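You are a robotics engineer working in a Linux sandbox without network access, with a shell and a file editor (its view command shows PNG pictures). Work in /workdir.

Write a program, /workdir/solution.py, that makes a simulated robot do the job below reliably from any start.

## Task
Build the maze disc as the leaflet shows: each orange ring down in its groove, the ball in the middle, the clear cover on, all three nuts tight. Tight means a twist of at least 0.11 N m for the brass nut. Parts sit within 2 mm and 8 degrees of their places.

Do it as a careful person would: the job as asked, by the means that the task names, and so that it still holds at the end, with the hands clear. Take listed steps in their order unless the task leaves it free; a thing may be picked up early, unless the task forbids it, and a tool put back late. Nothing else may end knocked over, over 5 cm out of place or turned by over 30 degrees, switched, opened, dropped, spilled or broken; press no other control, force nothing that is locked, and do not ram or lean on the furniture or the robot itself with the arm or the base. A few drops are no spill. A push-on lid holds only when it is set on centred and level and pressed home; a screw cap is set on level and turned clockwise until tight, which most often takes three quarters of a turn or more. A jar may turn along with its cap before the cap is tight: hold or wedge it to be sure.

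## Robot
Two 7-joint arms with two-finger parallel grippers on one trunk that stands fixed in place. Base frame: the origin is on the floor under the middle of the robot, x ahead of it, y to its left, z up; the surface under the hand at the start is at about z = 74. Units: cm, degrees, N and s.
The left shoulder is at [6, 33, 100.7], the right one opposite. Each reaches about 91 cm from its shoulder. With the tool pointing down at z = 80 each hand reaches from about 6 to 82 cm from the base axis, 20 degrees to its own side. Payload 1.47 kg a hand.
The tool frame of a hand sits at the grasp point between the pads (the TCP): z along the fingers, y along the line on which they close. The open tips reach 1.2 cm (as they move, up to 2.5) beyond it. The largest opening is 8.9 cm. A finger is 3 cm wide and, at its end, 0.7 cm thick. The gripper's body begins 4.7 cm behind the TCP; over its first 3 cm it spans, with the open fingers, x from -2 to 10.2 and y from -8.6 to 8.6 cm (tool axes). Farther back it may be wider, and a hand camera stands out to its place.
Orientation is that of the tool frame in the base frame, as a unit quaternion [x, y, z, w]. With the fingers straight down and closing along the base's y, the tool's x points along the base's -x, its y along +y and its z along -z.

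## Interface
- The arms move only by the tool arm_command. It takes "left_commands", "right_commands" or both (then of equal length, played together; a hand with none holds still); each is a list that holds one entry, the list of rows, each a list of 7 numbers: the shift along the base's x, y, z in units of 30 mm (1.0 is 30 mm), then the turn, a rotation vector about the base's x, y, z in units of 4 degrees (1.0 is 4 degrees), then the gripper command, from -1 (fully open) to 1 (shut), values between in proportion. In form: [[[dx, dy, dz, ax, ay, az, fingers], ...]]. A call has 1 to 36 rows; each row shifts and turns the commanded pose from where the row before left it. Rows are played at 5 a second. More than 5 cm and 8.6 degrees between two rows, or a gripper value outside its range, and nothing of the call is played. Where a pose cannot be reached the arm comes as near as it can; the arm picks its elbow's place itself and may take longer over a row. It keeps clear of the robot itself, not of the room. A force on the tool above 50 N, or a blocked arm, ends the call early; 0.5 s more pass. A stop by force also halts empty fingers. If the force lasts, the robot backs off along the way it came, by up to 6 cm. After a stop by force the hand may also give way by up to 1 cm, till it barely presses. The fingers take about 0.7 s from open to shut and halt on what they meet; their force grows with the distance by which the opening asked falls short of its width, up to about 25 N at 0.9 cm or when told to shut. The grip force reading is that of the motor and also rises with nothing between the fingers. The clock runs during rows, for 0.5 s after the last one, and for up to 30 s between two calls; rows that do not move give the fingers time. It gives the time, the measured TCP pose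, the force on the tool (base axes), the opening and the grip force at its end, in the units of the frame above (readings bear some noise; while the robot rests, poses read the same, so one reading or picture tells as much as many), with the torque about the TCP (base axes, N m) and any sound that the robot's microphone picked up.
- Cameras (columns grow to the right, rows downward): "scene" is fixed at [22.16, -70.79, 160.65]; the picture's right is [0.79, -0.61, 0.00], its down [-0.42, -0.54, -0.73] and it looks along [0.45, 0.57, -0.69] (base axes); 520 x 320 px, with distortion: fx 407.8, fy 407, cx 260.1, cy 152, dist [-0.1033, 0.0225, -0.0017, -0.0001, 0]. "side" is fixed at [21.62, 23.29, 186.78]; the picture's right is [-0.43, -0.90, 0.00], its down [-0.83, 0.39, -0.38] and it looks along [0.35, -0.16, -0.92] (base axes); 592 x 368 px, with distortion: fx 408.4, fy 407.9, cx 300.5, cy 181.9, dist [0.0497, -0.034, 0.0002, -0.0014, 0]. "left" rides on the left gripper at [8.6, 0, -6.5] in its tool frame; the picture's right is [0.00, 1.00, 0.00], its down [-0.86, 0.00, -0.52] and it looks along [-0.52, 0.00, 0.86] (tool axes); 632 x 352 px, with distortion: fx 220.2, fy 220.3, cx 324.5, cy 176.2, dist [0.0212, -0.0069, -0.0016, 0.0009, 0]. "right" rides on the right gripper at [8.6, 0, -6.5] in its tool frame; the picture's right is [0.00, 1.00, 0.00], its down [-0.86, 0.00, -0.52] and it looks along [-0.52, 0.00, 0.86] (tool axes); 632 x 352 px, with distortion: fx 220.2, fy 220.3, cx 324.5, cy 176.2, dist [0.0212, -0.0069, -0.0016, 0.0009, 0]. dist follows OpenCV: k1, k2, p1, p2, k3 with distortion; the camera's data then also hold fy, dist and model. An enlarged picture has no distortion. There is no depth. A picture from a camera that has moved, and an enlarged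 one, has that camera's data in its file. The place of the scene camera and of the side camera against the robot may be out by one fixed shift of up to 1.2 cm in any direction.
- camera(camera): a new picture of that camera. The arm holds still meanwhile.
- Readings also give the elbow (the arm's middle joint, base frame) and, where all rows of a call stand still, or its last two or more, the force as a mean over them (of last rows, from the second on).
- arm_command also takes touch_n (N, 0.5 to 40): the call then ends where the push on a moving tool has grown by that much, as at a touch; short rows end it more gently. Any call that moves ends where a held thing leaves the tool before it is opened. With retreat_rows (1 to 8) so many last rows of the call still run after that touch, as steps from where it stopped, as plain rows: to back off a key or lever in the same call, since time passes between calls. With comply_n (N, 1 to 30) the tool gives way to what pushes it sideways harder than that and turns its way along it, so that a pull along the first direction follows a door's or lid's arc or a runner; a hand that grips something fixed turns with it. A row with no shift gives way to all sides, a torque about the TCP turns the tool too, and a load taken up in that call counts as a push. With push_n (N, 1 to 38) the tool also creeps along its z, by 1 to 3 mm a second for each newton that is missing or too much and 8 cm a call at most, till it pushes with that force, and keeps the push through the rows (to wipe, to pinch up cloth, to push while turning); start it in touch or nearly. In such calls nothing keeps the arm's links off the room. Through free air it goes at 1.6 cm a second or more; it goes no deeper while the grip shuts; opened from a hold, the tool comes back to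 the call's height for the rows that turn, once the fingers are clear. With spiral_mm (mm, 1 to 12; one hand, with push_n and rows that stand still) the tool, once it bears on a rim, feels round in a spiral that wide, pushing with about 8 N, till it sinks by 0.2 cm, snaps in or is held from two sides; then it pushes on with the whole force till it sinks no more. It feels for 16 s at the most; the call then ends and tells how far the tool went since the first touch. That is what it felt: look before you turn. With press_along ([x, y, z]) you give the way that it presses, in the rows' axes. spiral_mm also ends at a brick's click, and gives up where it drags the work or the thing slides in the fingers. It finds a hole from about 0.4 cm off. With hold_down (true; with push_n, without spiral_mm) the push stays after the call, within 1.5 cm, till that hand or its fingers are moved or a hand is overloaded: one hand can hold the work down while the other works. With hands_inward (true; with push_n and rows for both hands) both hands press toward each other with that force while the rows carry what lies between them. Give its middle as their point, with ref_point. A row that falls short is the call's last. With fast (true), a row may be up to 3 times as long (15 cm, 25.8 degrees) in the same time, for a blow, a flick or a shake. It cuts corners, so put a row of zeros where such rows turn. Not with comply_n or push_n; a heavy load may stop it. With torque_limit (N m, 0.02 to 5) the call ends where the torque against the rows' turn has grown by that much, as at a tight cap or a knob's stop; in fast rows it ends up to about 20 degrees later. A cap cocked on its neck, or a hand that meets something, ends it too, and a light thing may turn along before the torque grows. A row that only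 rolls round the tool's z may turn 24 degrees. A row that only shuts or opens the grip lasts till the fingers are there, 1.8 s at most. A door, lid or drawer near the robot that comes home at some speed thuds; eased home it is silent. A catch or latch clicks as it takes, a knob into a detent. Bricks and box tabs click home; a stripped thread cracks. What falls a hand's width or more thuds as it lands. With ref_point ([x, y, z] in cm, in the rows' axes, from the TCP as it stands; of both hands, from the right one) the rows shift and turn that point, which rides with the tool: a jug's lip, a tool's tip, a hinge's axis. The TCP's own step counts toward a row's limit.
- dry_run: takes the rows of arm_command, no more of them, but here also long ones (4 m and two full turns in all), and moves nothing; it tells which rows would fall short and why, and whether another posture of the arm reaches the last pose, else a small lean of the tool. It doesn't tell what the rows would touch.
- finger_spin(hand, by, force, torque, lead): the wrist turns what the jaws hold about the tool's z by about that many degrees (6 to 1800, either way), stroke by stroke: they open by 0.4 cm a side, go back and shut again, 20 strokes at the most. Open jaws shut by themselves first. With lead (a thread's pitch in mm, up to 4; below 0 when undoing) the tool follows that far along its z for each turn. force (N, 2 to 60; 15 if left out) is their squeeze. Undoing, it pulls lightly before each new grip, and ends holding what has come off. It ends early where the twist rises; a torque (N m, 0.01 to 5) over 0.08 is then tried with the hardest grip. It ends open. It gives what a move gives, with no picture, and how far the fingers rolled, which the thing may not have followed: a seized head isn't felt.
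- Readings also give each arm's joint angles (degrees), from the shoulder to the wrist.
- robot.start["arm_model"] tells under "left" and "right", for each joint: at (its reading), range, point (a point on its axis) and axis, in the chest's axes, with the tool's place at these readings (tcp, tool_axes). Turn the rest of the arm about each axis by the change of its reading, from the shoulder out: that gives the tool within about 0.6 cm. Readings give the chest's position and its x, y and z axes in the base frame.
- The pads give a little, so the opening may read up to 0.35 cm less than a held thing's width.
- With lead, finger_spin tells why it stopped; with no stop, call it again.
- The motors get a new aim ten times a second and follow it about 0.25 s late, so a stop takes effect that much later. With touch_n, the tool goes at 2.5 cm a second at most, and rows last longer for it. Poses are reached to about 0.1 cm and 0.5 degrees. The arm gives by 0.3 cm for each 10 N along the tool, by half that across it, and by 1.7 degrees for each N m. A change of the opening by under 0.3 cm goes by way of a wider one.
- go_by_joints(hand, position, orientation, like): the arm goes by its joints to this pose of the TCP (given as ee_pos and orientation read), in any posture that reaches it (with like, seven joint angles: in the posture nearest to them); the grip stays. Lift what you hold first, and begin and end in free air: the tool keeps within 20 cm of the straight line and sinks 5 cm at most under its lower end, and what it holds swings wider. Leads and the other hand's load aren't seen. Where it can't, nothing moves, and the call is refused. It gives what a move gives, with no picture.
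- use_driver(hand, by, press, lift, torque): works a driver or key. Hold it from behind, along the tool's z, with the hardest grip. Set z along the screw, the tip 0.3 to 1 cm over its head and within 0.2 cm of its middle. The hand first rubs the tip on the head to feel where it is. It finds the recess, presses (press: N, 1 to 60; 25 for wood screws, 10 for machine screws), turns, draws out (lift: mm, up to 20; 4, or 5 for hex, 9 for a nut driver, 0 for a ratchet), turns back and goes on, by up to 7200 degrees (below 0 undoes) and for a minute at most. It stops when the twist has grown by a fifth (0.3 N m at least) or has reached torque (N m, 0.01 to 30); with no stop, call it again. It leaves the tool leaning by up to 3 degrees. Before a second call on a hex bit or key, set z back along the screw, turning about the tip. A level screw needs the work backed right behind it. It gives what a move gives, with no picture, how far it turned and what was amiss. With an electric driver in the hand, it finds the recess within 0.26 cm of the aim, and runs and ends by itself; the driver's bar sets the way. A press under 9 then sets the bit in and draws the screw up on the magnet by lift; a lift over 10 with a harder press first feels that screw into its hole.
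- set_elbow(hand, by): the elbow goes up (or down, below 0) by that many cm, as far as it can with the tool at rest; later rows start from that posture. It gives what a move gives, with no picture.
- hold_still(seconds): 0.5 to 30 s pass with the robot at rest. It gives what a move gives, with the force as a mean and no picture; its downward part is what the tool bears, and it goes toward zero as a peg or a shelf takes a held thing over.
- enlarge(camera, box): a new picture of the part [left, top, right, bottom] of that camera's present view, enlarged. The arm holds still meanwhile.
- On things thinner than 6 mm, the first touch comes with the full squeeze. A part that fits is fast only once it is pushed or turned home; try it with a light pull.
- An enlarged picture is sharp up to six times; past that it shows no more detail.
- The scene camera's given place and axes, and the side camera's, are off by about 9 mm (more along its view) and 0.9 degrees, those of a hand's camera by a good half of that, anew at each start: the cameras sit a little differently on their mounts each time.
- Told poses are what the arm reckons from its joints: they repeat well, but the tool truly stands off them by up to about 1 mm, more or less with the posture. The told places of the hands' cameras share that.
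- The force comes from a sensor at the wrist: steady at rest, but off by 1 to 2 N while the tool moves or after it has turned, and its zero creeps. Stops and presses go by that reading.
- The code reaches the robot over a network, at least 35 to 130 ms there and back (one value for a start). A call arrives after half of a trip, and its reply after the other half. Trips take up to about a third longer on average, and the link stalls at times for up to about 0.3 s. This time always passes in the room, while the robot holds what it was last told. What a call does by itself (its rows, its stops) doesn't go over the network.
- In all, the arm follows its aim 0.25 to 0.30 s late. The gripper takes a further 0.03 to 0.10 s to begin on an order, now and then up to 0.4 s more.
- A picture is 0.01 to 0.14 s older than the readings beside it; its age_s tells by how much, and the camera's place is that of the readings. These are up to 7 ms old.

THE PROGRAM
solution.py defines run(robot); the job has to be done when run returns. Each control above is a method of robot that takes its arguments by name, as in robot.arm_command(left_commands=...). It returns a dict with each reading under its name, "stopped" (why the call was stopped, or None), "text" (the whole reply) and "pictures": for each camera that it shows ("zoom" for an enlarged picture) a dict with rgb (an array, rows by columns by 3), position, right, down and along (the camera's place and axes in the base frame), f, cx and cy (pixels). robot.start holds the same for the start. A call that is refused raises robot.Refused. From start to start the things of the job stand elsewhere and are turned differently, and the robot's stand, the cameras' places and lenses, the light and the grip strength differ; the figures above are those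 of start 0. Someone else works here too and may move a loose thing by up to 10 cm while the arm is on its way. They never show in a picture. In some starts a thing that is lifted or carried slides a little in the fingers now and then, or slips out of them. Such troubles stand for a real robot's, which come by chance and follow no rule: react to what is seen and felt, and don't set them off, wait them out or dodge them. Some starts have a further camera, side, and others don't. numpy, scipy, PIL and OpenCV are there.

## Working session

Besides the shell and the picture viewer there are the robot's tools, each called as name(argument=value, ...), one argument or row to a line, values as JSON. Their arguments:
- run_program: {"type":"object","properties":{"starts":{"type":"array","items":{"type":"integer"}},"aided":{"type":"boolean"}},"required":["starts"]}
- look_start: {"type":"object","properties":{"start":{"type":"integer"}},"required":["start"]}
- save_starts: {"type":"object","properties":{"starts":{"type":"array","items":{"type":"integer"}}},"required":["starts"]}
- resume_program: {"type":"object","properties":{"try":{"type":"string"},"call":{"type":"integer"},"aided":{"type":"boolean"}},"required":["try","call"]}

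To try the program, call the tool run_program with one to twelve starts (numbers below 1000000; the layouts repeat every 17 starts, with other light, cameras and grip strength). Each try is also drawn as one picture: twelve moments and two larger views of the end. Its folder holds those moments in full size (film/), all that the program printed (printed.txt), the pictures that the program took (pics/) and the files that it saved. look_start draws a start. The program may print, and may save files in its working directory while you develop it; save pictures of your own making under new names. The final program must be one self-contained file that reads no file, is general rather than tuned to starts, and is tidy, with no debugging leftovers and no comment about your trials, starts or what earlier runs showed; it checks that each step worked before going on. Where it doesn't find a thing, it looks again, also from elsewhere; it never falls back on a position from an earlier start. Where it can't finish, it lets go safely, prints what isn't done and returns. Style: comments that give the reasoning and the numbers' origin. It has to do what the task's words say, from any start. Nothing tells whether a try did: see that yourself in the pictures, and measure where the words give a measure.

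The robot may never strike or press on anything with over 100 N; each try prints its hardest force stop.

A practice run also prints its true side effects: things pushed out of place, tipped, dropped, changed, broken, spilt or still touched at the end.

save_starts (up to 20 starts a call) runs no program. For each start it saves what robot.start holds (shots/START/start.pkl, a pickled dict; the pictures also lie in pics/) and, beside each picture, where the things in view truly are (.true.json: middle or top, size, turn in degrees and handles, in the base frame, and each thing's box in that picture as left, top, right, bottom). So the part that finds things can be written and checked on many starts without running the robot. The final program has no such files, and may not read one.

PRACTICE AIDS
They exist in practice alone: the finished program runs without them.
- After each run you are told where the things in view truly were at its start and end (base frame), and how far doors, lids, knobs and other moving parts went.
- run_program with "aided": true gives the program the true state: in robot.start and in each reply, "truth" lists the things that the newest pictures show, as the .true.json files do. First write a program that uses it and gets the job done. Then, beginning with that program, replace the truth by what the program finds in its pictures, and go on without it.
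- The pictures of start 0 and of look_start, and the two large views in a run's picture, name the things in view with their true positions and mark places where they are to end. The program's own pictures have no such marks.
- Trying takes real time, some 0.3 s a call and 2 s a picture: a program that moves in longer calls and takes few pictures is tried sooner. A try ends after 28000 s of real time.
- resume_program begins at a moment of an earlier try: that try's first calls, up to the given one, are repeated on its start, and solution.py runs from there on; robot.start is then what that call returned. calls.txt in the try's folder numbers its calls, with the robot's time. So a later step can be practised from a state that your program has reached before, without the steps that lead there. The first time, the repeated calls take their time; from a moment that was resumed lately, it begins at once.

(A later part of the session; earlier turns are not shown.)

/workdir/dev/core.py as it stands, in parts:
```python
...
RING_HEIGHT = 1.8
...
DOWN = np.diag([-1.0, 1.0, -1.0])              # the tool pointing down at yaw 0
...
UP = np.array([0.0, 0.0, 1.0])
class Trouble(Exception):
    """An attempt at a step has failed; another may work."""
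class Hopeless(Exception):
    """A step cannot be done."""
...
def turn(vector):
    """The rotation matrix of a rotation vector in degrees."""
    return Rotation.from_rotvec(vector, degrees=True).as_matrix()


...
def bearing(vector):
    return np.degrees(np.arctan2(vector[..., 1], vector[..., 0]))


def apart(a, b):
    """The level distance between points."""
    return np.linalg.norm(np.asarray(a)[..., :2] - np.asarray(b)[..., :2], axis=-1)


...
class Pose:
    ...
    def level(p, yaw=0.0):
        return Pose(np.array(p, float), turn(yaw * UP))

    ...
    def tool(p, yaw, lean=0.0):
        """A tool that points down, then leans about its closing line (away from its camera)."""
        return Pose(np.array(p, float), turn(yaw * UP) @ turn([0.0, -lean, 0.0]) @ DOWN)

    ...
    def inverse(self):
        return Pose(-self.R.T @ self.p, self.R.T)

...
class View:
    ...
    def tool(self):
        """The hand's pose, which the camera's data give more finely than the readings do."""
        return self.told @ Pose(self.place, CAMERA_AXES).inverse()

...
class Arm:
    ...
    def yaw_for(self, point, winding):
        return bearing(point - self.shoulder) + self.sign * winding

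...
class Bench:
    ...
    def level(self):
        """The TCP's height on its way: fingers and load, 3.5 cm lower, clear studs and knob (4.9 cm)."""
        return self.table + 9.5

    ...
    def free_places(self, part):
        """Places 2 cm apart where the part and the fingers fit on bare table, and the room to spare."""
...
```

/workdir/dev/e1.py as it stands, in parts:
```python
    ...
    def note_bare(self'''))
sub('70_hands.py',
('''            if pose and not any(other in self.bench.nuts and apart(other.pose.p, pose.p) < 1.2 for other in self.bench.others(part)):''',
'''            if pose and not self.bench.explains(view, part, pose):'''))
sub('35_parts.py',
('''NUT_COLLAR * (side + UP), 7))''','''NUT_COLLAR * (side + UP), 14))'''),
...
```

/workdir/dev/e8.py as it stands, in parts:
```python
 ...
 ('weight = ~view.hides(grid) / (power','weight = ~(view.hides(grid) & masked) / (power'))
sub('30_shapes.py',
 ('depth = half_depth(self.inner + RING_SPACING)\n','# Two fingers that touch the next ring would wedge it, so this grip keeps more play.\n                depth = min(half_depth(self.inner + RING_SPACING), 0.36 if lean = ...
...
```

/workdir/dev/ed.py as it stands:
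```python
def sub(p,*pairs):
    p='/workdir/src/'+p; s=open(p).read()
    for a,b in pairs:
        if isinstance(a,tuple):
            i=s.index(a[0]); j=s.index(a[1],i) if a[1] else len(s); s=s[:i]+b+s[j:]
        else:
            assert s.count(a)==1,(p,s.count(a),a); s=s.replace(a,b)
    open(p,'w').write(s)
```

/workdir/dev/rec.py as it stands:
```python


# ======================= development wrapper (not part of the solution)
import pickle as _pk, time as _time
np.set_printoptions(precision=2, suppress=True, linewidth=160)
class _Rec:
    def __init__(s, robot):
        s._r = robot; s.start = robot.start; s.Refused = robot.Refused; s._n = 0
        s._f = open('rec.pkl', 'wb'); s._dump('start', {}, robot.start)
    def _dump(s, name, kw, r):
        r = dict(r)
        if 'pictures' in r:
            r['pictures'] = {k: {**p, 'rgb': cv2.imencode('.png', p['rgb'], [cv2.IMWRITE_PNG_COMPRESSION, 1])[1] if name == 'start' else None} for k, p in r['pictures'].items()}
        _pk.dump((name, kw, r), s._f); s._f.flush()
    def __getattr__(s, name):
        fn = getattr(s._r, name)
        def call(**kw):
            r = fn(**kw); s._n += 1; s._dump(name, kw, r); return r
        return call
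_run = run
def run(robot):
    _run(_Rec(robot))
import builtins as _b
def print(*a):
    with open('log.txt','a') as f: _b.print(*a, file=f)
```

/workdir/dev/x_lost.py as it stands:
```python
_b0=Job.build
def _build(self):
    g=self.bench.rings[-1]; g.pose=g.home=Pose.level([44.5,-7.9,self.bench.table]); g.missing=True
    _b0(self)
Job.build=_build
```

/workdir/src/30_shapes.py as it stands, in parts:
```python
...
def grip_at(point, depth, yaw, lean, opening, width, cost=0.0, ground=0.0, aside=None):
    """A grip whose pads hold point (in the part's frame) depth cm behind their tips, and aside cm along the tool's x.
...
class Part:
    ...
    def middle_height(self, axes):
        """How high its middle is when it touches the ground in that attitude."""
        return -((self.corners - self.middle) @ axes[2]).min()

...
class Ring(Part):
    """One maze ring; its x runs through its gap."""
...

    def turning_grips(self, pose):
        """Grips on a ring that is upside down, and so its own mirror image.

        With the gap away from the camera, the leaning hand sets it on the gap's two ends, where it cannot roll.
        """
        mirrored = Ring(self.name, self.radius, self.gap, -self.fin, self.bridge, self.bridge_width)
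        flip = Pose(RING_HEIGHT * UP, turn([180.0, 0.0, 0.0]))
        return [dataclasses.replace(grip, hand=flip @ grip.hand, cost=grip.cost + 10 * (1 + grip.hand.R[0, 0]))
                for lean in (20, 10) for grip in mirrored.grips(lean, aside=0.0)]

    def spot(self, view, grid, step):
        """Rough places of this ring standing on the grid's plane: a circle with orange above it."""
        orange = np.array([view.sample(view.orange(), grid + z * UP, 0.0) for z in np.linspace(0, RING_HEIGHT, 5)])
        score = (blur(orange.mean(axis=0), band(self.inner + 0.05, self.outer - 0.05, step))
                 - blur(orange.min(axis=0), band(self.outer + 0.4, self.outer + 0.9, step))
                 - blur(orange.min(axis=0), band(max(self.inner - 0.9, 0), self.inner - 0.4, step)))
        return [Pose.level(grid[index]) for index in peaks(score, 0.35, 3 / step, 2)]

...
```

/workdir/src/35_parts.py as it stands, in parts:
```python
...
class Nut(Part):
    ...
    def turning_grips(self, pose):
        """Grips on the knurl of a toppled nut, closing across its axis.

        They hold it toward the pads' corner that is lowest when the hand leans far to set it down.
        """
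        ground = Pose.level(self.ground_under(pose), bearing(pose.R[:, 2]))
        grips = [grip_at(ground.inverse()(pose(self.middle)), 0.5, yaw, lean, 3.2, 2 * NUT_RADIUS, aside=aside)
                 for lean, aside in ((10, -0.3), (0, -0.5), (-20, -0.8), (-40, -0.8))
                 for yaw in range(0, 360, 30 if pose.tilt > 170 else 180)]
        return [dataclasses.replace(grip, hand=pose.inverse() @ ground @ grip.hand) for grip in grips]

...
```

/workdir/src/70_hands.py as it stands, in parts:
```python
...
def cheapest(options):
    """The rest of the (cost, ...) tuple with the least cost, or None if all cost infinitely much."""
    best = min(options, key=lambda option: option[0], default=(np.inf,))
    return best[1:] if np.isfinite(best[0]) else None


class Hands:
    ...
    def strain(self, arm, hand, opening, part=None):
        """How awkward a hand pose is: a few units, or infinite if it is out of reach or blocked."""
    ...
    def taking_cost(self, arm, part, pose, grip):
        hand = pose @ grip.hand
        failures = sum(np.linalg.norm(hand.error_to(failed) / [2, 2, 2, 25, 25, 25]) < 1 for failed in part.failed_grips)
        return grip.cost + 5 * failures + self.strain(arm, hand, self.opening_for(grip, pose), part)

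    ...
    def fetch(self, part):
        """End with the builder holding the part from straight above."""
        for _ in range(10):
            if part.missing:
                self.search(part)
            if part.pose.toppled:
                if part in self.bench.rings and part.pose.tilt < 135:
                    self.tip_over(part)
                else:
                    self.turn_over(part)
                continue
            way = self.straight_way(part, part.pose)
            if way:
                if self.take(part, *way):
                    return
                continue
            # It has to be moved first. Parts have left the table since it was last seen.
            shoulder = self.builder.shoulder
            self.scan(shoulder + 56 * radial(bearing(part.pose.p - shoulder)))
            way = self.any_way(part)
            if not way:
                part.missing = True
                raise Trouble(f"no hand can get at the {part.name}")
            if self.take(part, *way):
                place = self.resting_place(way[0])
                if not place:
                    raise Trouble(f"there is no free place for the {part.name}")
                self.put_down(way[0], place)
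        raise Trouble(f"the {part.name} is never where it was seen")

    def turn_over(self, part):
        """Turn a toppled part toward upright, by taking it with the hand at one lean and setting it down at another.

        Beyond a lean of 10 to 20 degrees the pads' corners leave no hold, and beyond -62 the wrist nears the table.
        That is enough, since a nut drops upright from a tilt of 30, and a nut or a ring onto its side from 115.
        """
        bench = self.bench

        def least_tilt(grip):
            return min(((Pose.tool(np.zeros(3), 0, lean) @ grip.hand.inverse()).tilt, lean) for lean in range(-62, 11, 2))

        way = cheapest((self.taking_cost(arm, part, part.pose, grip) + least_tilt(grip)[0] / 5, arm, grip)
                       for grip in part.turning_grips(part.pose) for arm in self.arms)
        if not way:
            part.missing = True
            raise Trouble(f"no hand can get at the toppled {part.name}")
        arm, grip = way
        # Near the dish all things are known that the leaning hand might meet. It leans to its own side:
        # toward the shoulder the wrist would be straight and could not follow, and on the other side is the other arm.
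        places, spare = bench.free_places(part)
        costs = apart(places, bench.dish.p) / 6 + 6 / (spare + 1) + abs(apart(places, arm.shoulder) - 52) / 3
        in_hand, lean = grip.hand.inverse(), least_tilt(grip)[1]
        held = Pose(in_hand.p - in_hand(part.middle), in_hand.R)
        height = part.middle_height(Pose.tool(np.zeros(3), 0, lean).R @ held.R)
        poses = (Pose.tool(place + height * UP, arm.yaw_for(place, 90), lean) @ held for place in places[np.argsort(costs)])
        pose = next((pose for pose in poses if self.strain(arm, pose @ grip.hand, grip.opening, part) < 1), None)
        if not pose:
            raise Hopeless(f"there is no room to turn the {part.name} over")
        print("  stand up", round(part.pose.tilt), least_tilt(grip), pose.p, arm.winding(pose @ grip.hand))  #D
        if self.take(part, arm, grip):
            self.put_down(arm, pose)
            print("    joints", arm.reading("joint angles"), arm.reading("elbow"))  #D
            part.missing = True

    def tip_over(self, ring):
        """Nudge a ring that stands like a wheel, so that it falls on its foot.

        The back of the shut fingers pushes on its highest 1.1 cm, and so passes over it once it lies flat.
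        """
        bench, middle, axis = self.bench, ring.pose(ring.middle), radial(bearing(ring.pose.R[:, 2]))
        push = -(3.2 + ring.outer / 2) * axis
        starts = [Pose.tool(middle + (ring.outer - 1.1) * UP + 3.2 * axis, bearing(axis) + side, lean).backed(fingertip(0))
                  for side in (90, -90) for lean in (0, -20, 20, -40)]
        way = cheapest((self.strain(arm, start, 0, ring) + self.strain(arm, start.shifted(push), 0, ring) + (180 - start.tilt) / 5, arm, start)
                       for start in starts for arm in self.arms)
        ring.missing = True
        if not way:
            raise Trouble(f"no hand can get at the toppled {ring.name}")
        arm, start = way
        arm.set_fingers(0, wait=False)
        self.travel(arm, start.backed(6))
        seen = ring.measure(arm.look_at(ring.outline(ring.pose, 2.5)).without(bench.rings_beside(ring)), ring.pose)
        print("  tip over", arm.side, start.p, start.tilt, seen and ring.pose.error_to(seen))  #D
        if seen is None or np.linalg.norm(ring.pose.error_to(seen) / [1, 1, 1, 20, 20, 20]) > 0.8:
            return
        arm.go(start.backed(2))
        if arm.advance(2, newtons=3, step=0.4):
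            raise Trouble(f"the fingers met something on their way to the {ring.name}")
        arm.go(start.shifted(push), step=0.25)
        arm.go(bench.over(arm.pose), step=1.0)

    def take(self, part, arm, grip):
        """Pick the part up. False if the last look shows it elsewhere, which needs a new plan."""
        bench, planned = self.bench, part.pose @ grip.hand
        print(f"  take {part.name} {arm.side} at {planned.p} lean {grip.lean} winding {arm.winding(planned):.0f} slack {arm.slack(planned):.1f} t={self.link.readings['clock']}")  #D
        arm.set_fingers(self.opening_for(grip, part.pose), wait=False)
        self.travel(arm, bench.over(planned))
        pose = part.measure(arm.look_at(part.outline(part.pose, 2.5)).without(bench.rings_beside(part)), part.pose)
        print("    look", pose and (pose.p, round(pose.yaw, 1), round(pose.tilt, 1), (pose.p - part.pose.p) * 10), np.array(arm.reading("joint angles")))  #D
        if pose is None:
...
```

View /workdir/runs/040_start112/film.png

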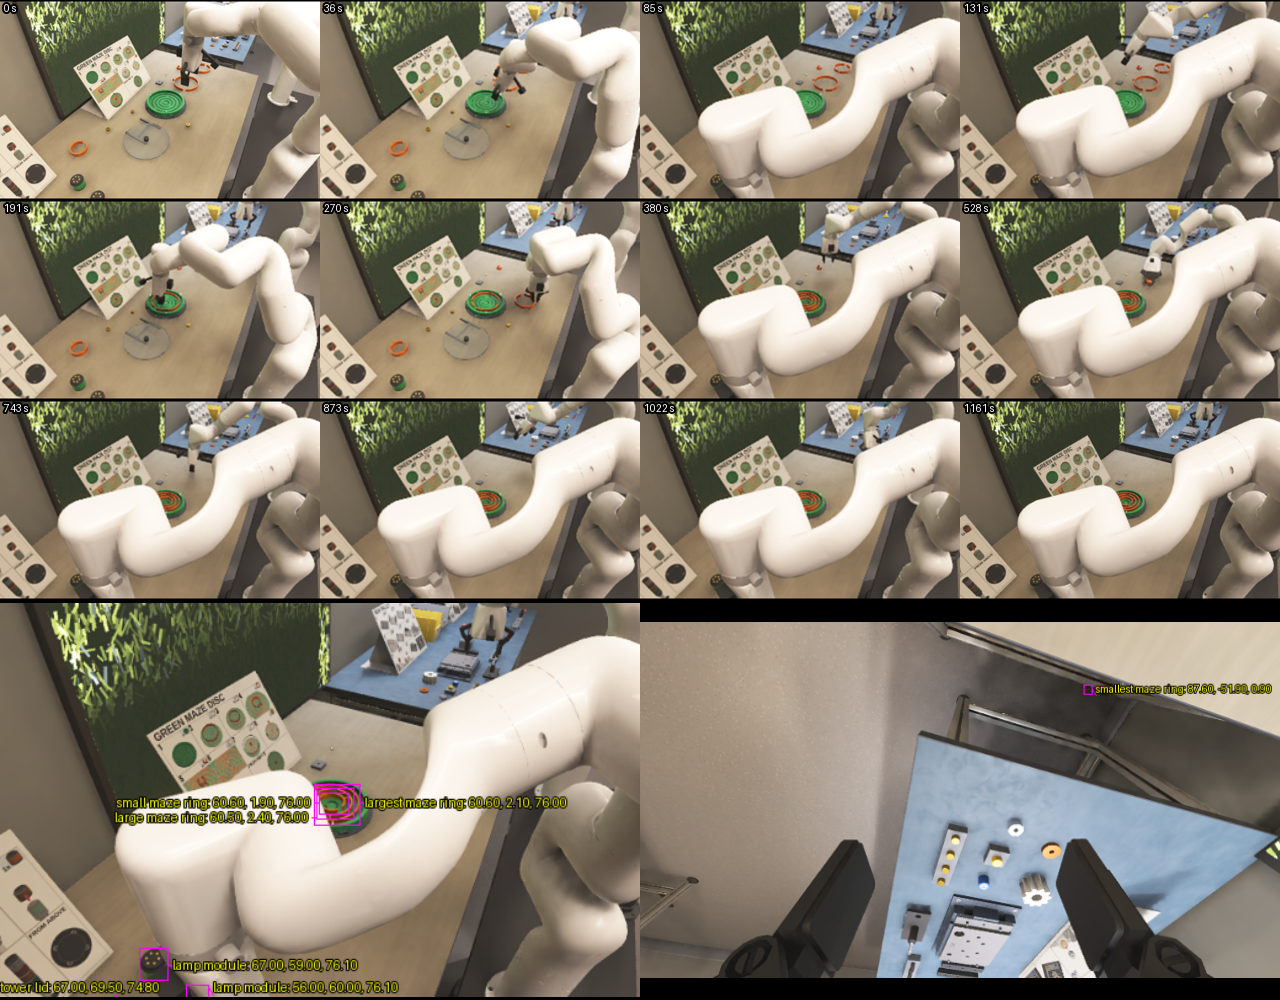

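```bash
cd /workdir/dev && python3 - <<'E'
from ed import sub
sub('70_hands.py',
(('    def tip_over(self','    def take(self'),''),
('''                if part in self.bench.rings and part.pose.tilt < 135:
                    self.tip_over(part)
                else:
                    self.turn_over(part)
''','''                self.turn_over(part)
'''),
(('    def turn_over(self, part):','        print("  stand up"'),'''    def turn_over(self, part):
        """Turn a toppled part toward upright, by taking it with the hand at one lean and setting it down at another.

        The hand nears the table when it leans back by 62 degrees, or sideways by 40. That is enough, since a nut
        drops upright from a tilt of 30 and a ring from 60, and either onto its side from 110.
        """
        bench = self.bench
        # With these windings the hand leans across the arm. Toward the shoulder the wrist would be straight and could not follow.
        leans = ([(Pose.tool(np.zeros(3), 0, lean), 90) for lean in range(-62, 11, 2)]
                 + [(Pose(np.zeros(3), DOWN @ turn([side, 0.0, 0.0])), 180) for side in (-40, 40)])

        def tilt(lean, grip):
            return (lean[0] @ grip.hand.inverse()).tilt

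        way = cheapest((self.taking_cost(arm, part, part.pose, grip) + min(tilt(lean, grip) for lean in leans) / 5, arm, grip)
                       for grip in part.turning_grips(part.pose) for arm in self.arms)
        if not way:
            part.missing = True
            raise Trouble(f"no hand can get at the toppled {part.name}")
        arm, grip = way
        hand, winding = min(leans, key=lambda lean: tilt(lean, grip))
        axes = (hand @ grip.hand.inverse()).R
        tilted = Pose(part.middle_height(axes) * UP - axes @ part.middle, axes)
        # Near the dish all things are known that the leaning hand might meet.
        places, spare = bench.free_places(part)
        costs = apart(places, bench.dish.p) / 6 + 6 / (spare + 1) + abs(apart(places, arm.shoulder) - 52) / 3
        poses = (Pose.level(place, arm.yaw_for(place, winding)) @ tilted for place in places[np.argsort(costs)])
        pose = next((pose for pose in poses if self.strain(arm, pose @ grip.hand, grip.opening, part) < 1), None)
        if not pose:
            raise Hopeless(f"there is no room to turn the {part.name} over")
'''),
("least_tilt(grip), pose.p","round(pose.tilt), pose.p"))
sub('30_shapes.py',
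(('    def turning_grips(self, pose):','    def spot(self'),'''    def turning_grips(self, pose):
        """A ring on its side is taken by its flat faces, 1.1 cm deep. One that is upside down is its own mirror image.

        With that one's gap away from the camera, the leaning hand sets it on the gap's ends, where it cannot roll.
        """
        if pose.tilt < 135:
            middle, heading = pose(self.middle), bearing(pose.R[:, 2])
            grips = [grip_at(middle, 1.1 - self.outer, heading + side, lean, RING_HEIGHT + 1.2, RING_HEIGHT, aside=0.0)
                     for side in (90, -90) for lean in (0, -20, -40)]
            return [dataclasses.replace(grip, hand=pose.inverse() @ grip.hand) for grip in grips]
        mirrored = Ring(self.name, self.radius, self.gap, -self.fin, self.bridge, self.bridge_width)
        flip = Pose(RING_HEIGHT * UP, turn([180.0, 0.0, 0.0]))
        return [dataclasses.replace(grip, hand=flip @ grip.hand, cost=grip.cost + 10 * (1 + grip.hand.R[0, 0]))
                for lean in (20, 10) for grip in mirrored.grips(lean, aside=0.0)]

'''))
sub('35_parts.py',
('''        They hold it toward the pads' corner that is lowest when the hand leans far to set it down.
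''','''        They hold it toward the pads' corner that is lowest when the hand leans far to set it down.
        Beyond a lean of 10 degrees the other corner would leave no hold.
'''))
E
cat >> x_lost.py <<'E'
E
python3 rs.py 039_start112 430.2 dev/x_lost.py
```

```text
resume 039_start112 call 208 fitted ['largest ring', 'large ring', 'small ring']
```

resume_program(
  try="039_start112",
  call=208,
)

```text
start 112: the program ran to its end; ended at 2114 s after 798 calls; force stops 0; side effects: none; picture: runs/041_start112/film.png
truly, at the start (base frame, cm): smallest maze ring middle [70.1, -35.2, 74.9], turned 165.0 degrees; small maze ring middle [79.2, 47.1, 74.9], turned 25.0 degrees; large maze ring middle [56.2, -42.0, 74.9], turned -117.0 degrees; largest maze ring middle [58.6, -20.7, 74.9], turned -55.0 degrees; steel ball middle [74.2, -24.2, 74.6], turned 126.0 degrees; clear cover middle [55.8, 28.7, 76.1], turned 105.0 degrees; brass nut middle [75.4, 31.9, 74.7], turned -153.0 degrees; brass nut middle [72.3, 16.2, 74.7], turned -54.0 degrees; brass nut middle [43.6, 11.1, 74.7], turned -20.0 degrees; maze dish middle [60.5, 2.0, 76.4], turned -90.0 degrees; cover rest middle [60.6, 23.9, 74.6], turned -94.0 degrees
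truly, at the end (base frame, cm): smallest maze ring middle [60.1, 1.9, 76.0], turned -90.0 degrees; small maze ring middle [60.6, 1.9, 76.0], turned -91.0 degrees; large maze ring middle [60.5, 2.5, 76.0], turned -91.0 degrees; largest maze ring middle [60.7, 2.1, 76.0], turned -90.0 degrees; steel ball middle [60.6, 2.1, 75.9], turned 125.0 degrees; clear cover middle [60.4, 2.0, 77.9], turned 150.0 degrees; brass nut middle [55.8, 10.3, 78.0], turned 116.0 degrees; brass nut middle [55.8, -6.1, 78.0], turned -93.0 degrees; brass nut middle [70.0, 2.0, 78.0], turned 29.0 degrees; tower pole middle [55.0, 70.0, 76.9], turned -90.0 degrees; lamp module middle [56.0, 60.0, 76.1], turned -90.0 degrees; lamp module middle [67.0, 59.0, 76.1], turned -90.0 degrees; tower lid middle [67.0, 69.5, 74.8], turned -90.0 degrees
```

```bash
cd /workdir/dev && grep -v "settle\|      \|identify.*None\|gauge\|confirm\|touch\|circle\|  check\|  grip\|  look" ../runs/041_start112/log.txt | cut -c1-170 | head -90
```

```text
    identify smallest ring [ 47.8  -13.    73.96] (array([ 47.78, -13.04,  75.76]), np.float64(83.6), np.float64(180.0))
  stand up 180 98 [37.18  5.5  75.84] 87.53606854021933
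  take smallest ring right at [ 48.13 -13.62  77.11] lean 20 winding 263 slack 24.3 t=451.4
  put down smallest ring [37.18  5.5  75.84] 132
    joints [-15.2, 56.5, 43.3, 85.7, 16.8, 82.9, -125.4] [32.61, -36.54, 113.68]
    identify smallest ring [37.18  6.1  73.96] (array([37.81,  5.27, 75.46]), np.float64(140.7), np.float64(90.0))
  stand up 90 50 [42.93 -2.48 75.11] 177.51107621393314
  take smallest ring right at [37.11  5.84 78.7 ] lean 0 winding 181 slack 22.6 t=527.0
  stand up 90 50 [42.03 -1.42 75.34] 182.4889237860669
  take smallest ring right at [37.3   6.11 79.  ] lean 0 winding 180 slack 22.3 t=546.0
  put down smallest ring [42.03 -1.42 75.34] 33
    joints [47.5, 25.5, 17.8, 111.1, -46.4, 71.9, 50.5] [16.41, -19.29, 125.02]
    identify smallest ring [42.78 -2.62 73.96] (array([42.73, -2.59, 75.76]), np.float64(-92.0), np.float64(180.0))
  stand up 180 98 [ 50.83 -14.77  75.84] 87.47777811569085
  take smallest ring right at [42.47 -1.97 77.11] lean 20 winding 107 slack 21.3 t=579.0
  put down smallest ring [ 50.83 -14.77  75.84] 103
    joints [-19.7, 46.0, 7.4, 86.3, 40.8, 92.6, -141.3] [29.5, -40.71, 117.31]
    identify smallest ring [ 51.28 -14.    73.96] (array([ 51.24, -14.82,  75.46]), np.float64(110.7), np.float64(90.0))
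  stand up 90 50 [42.96  1.55 75.11] 177.64295350385828
  take smallest ring right at [ 50.93 -13.98  78.7 ] lean 0 winding 182 slack 23.6 t=652.2
    identify smallest ring [ 51.09 -13.92  73.96] (array([ 51.19, -14.91,  75.46]), np.float64(110.7), np.float64(90.0))
  stand up 90 50 [41.   -5.49 75.11] 177.70762186485265
  take smallest ring left at [ 50.87 -14.07  78.7 ] lean 0 winding 67 slack 7.4 t=672.7
    identify smallest ring [ 51.13 -13.85  73.96] (array([ 51.23, -14.84,  75.46]), np.float64(110.6), np.float64(90.0))
  stand up 90 50 [42.96  1.55 75.34] 177.64295350385828
  take smallest ring right at [ 48.97 -14.73  77.94] lean -40 winding 182 slack 38.4 t=735.8
    identify smallest ring [ 51.13 -13.85  73.96] (array([ 51.22, -14.86,  75.46]), np.float64(110.6), np.float64(90.0))
  stand up 90 50 [42.96  1.55 75.11] 177.64295350385828
  take smallest ring right at [ 50.9  -14.01  78.7 ] lean 0 winding 182 slack 23.7 t=798.7
    identify smallest ring [ 51.13 -13.85  73.96] (array([ 51.21, -14.82,  75.46]), np.float64(110.5), np.float64(90.0))
  stand up 90 50 [41.   -5.49 75.11] 177.70762186485265
  take smallest ring left at [ 50.89 -13.98  78.7 ] lean 0 winding 67 slack 7.5 t=853.5
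  put down smallest ring [41.   -5.49 75.11] -138
    joints [-3.5, 36.6, 36.4, 102.8, 19.3, 62.0, -29.9] [27.01, 31.19, 121.69]
    identify smallest ring [41.   -5.64 73.96] (array([40.9 , -5.55, 73.97]), np.float64(-131.3), np.float64(0.0))
  take smallest ring left at [40.9  -5.55 77.83] lean 0 winding 117 slack 20.5 t=913.2
    dish [ 0.4   0.16  0.13  0.    0.   -0.12] 0.98989898989899
FITTED smallest ring t=968.6
  take ball right at [ 74.15 -23.86  76.74] lean 0 winding 188 slack 3.7 t=989.1
  put down ball [46.48 -7.95 73.96] 24
  take ball left at [46.48 -7.95 76.74] lean 0 winding 235 slack 14.9 t=1016.3
    middle [ 0.76 -0.33 -0.  ] 0.9402985074626866
    middle [ 0.8  -0.08 -0.  ] 0.9468085106382979
    ball [0.3 0.3 0. ]
FITTED ball t=1057.0
  take cover left at [55.84 28.84 78.54] lean 0 winding 155 slack 22.4 t=1059.3
    cover check [ 0.66 -0.16  0.43  0.05  0.01  0.  ] 0.9515151515151515
    cover check [-0.61  0.45  0.99 -0.04 -0.04  0.  ] 0.9227053140096618
FITTED cover t=1087.5
  take nut 1 left at [43.54 11.16 77.01] lean 0 winding 180 slack 29.0 t=1089.8
Trying again: the nut 1 has slid in the fingers.
  put down nut 1 [43.57 11.13 73.96] 0
  take nut 1 left at [43.57 11.13 77.  ] lean 0 winding 150 slack 29.0 t=1112.2
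    ran down 180 [70.04  2.13 80.35]
    spin the twist at the wrist rose to the torque asked for 85.0 [70.    2.05 80.31] 2.96 None
    nut check 0.04136013499802971 0.17
FITTED nut 1 t=1450.5
  take nut 2 left at [75.42 31.88 77.  ] lean 0 winding 196 slack 3.1 t=1452.9
    ran down 180 [55.81 10.13 80.28]
    spin the twist at the wrist rose to the torque asked for 86.0 [55.81 10.23 80.29] 3.04 None
    nut check 0.04136013499802971 0.17
FITTED nut 2 t=1781.5
  take nut 3 left at [72.31 16.19 77.01] lean 0 winding 149 slack 4.1 t=1784.0
    ran down 180 [55.75 -6.14 80.32]
    spin the twist at the wrist rose to the torque asked for 84.0 [55.76 -6.11 80.28] 2.96 None
    nut check -0.05863986500202145 0.17
FITTED nut 3 t=2104.6
The maze disc is built and its nuts are tight.
```

```bash
cd /workdir && ls && ls src dev && wc -l src/* && cat mk.sh
```

```text
__pycache__
dev
mk.sh
mont.py
pics
runs
shots
solution.py
src
start0
tr.py
dev:
a.txt
b.txt
b1.py
b2.py
b3.py
b4.py
b5.py
bad.pkl
bare.png
base.py
c1.py
c2.py
c3.py
c4.py
c5.py
cap010.pkl
cfg.py
core.py
e1.py
e2.py
e3.py
e4.py
e5.py
e6.py
e7.py
e8.py
ed.py
f1.py
fake.py
g1.py
h.py
k1.py
k2.py
m1.py
m2.py
m3.py
m4.py
n1.py
n2.py
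n3.py
n4.py
n5.py
o.png
probe.py
q1.py
q2.py
r1.py
r2.py
r3.py
r4.py
rec.py
rp.py
rs.py
s1.py
s10.py
s11.py
s12.py
s13.py
s2.py
s3.py
s4.py
s5.py
s6.py
s7.py
s8.py
s9.py
slips.py
small0.pkl
small1.pkl
sol_backup_015.py
state.py
sum.sh
t.py
t1.py
t2.py
t3.py
t4.py
vis.py
x0.png
x003.npy
x1.png
x2.png
x3.png
x_ball.py
x_both.py
x_drop.py
x_lost.py
x_nut.py
x_obs.py
x_press.py
x_stuck.py
x_tumble.py
x_var.py
z1.py
z2.py
z3.py

src:
10_head.py
20_view.py
30_shapes.py
35_parts.py
40_arm.py
50_dish.py
60_bench.py
70_hands.py
80_job.py
   171 src/10_head.py
   339 src/20_view.py
   346 src/30_shapes.py
   264 src/35_parts.py
   173 src/40_arm.py
    61 src/50_dish.py
   126 src/60_bench.py
   323 src/70_hands.py
   378 src/80_job.py
  2181 total
#!/bin/bash
# mk.sh        -> solution.py with debugging lines and recorder;  mk.sh final -> without
cat src/[1-8]*.py > dev/core.py
if [ "$1" = final ]; then grep -v '#D$' dev/core.py > solution.py
else cat dev/core.py $1 dev/rec.py > solution.py; fi
python3 -m pyflakes solution.py 2>/dev/null; python3 -m py_compile solution.py
```

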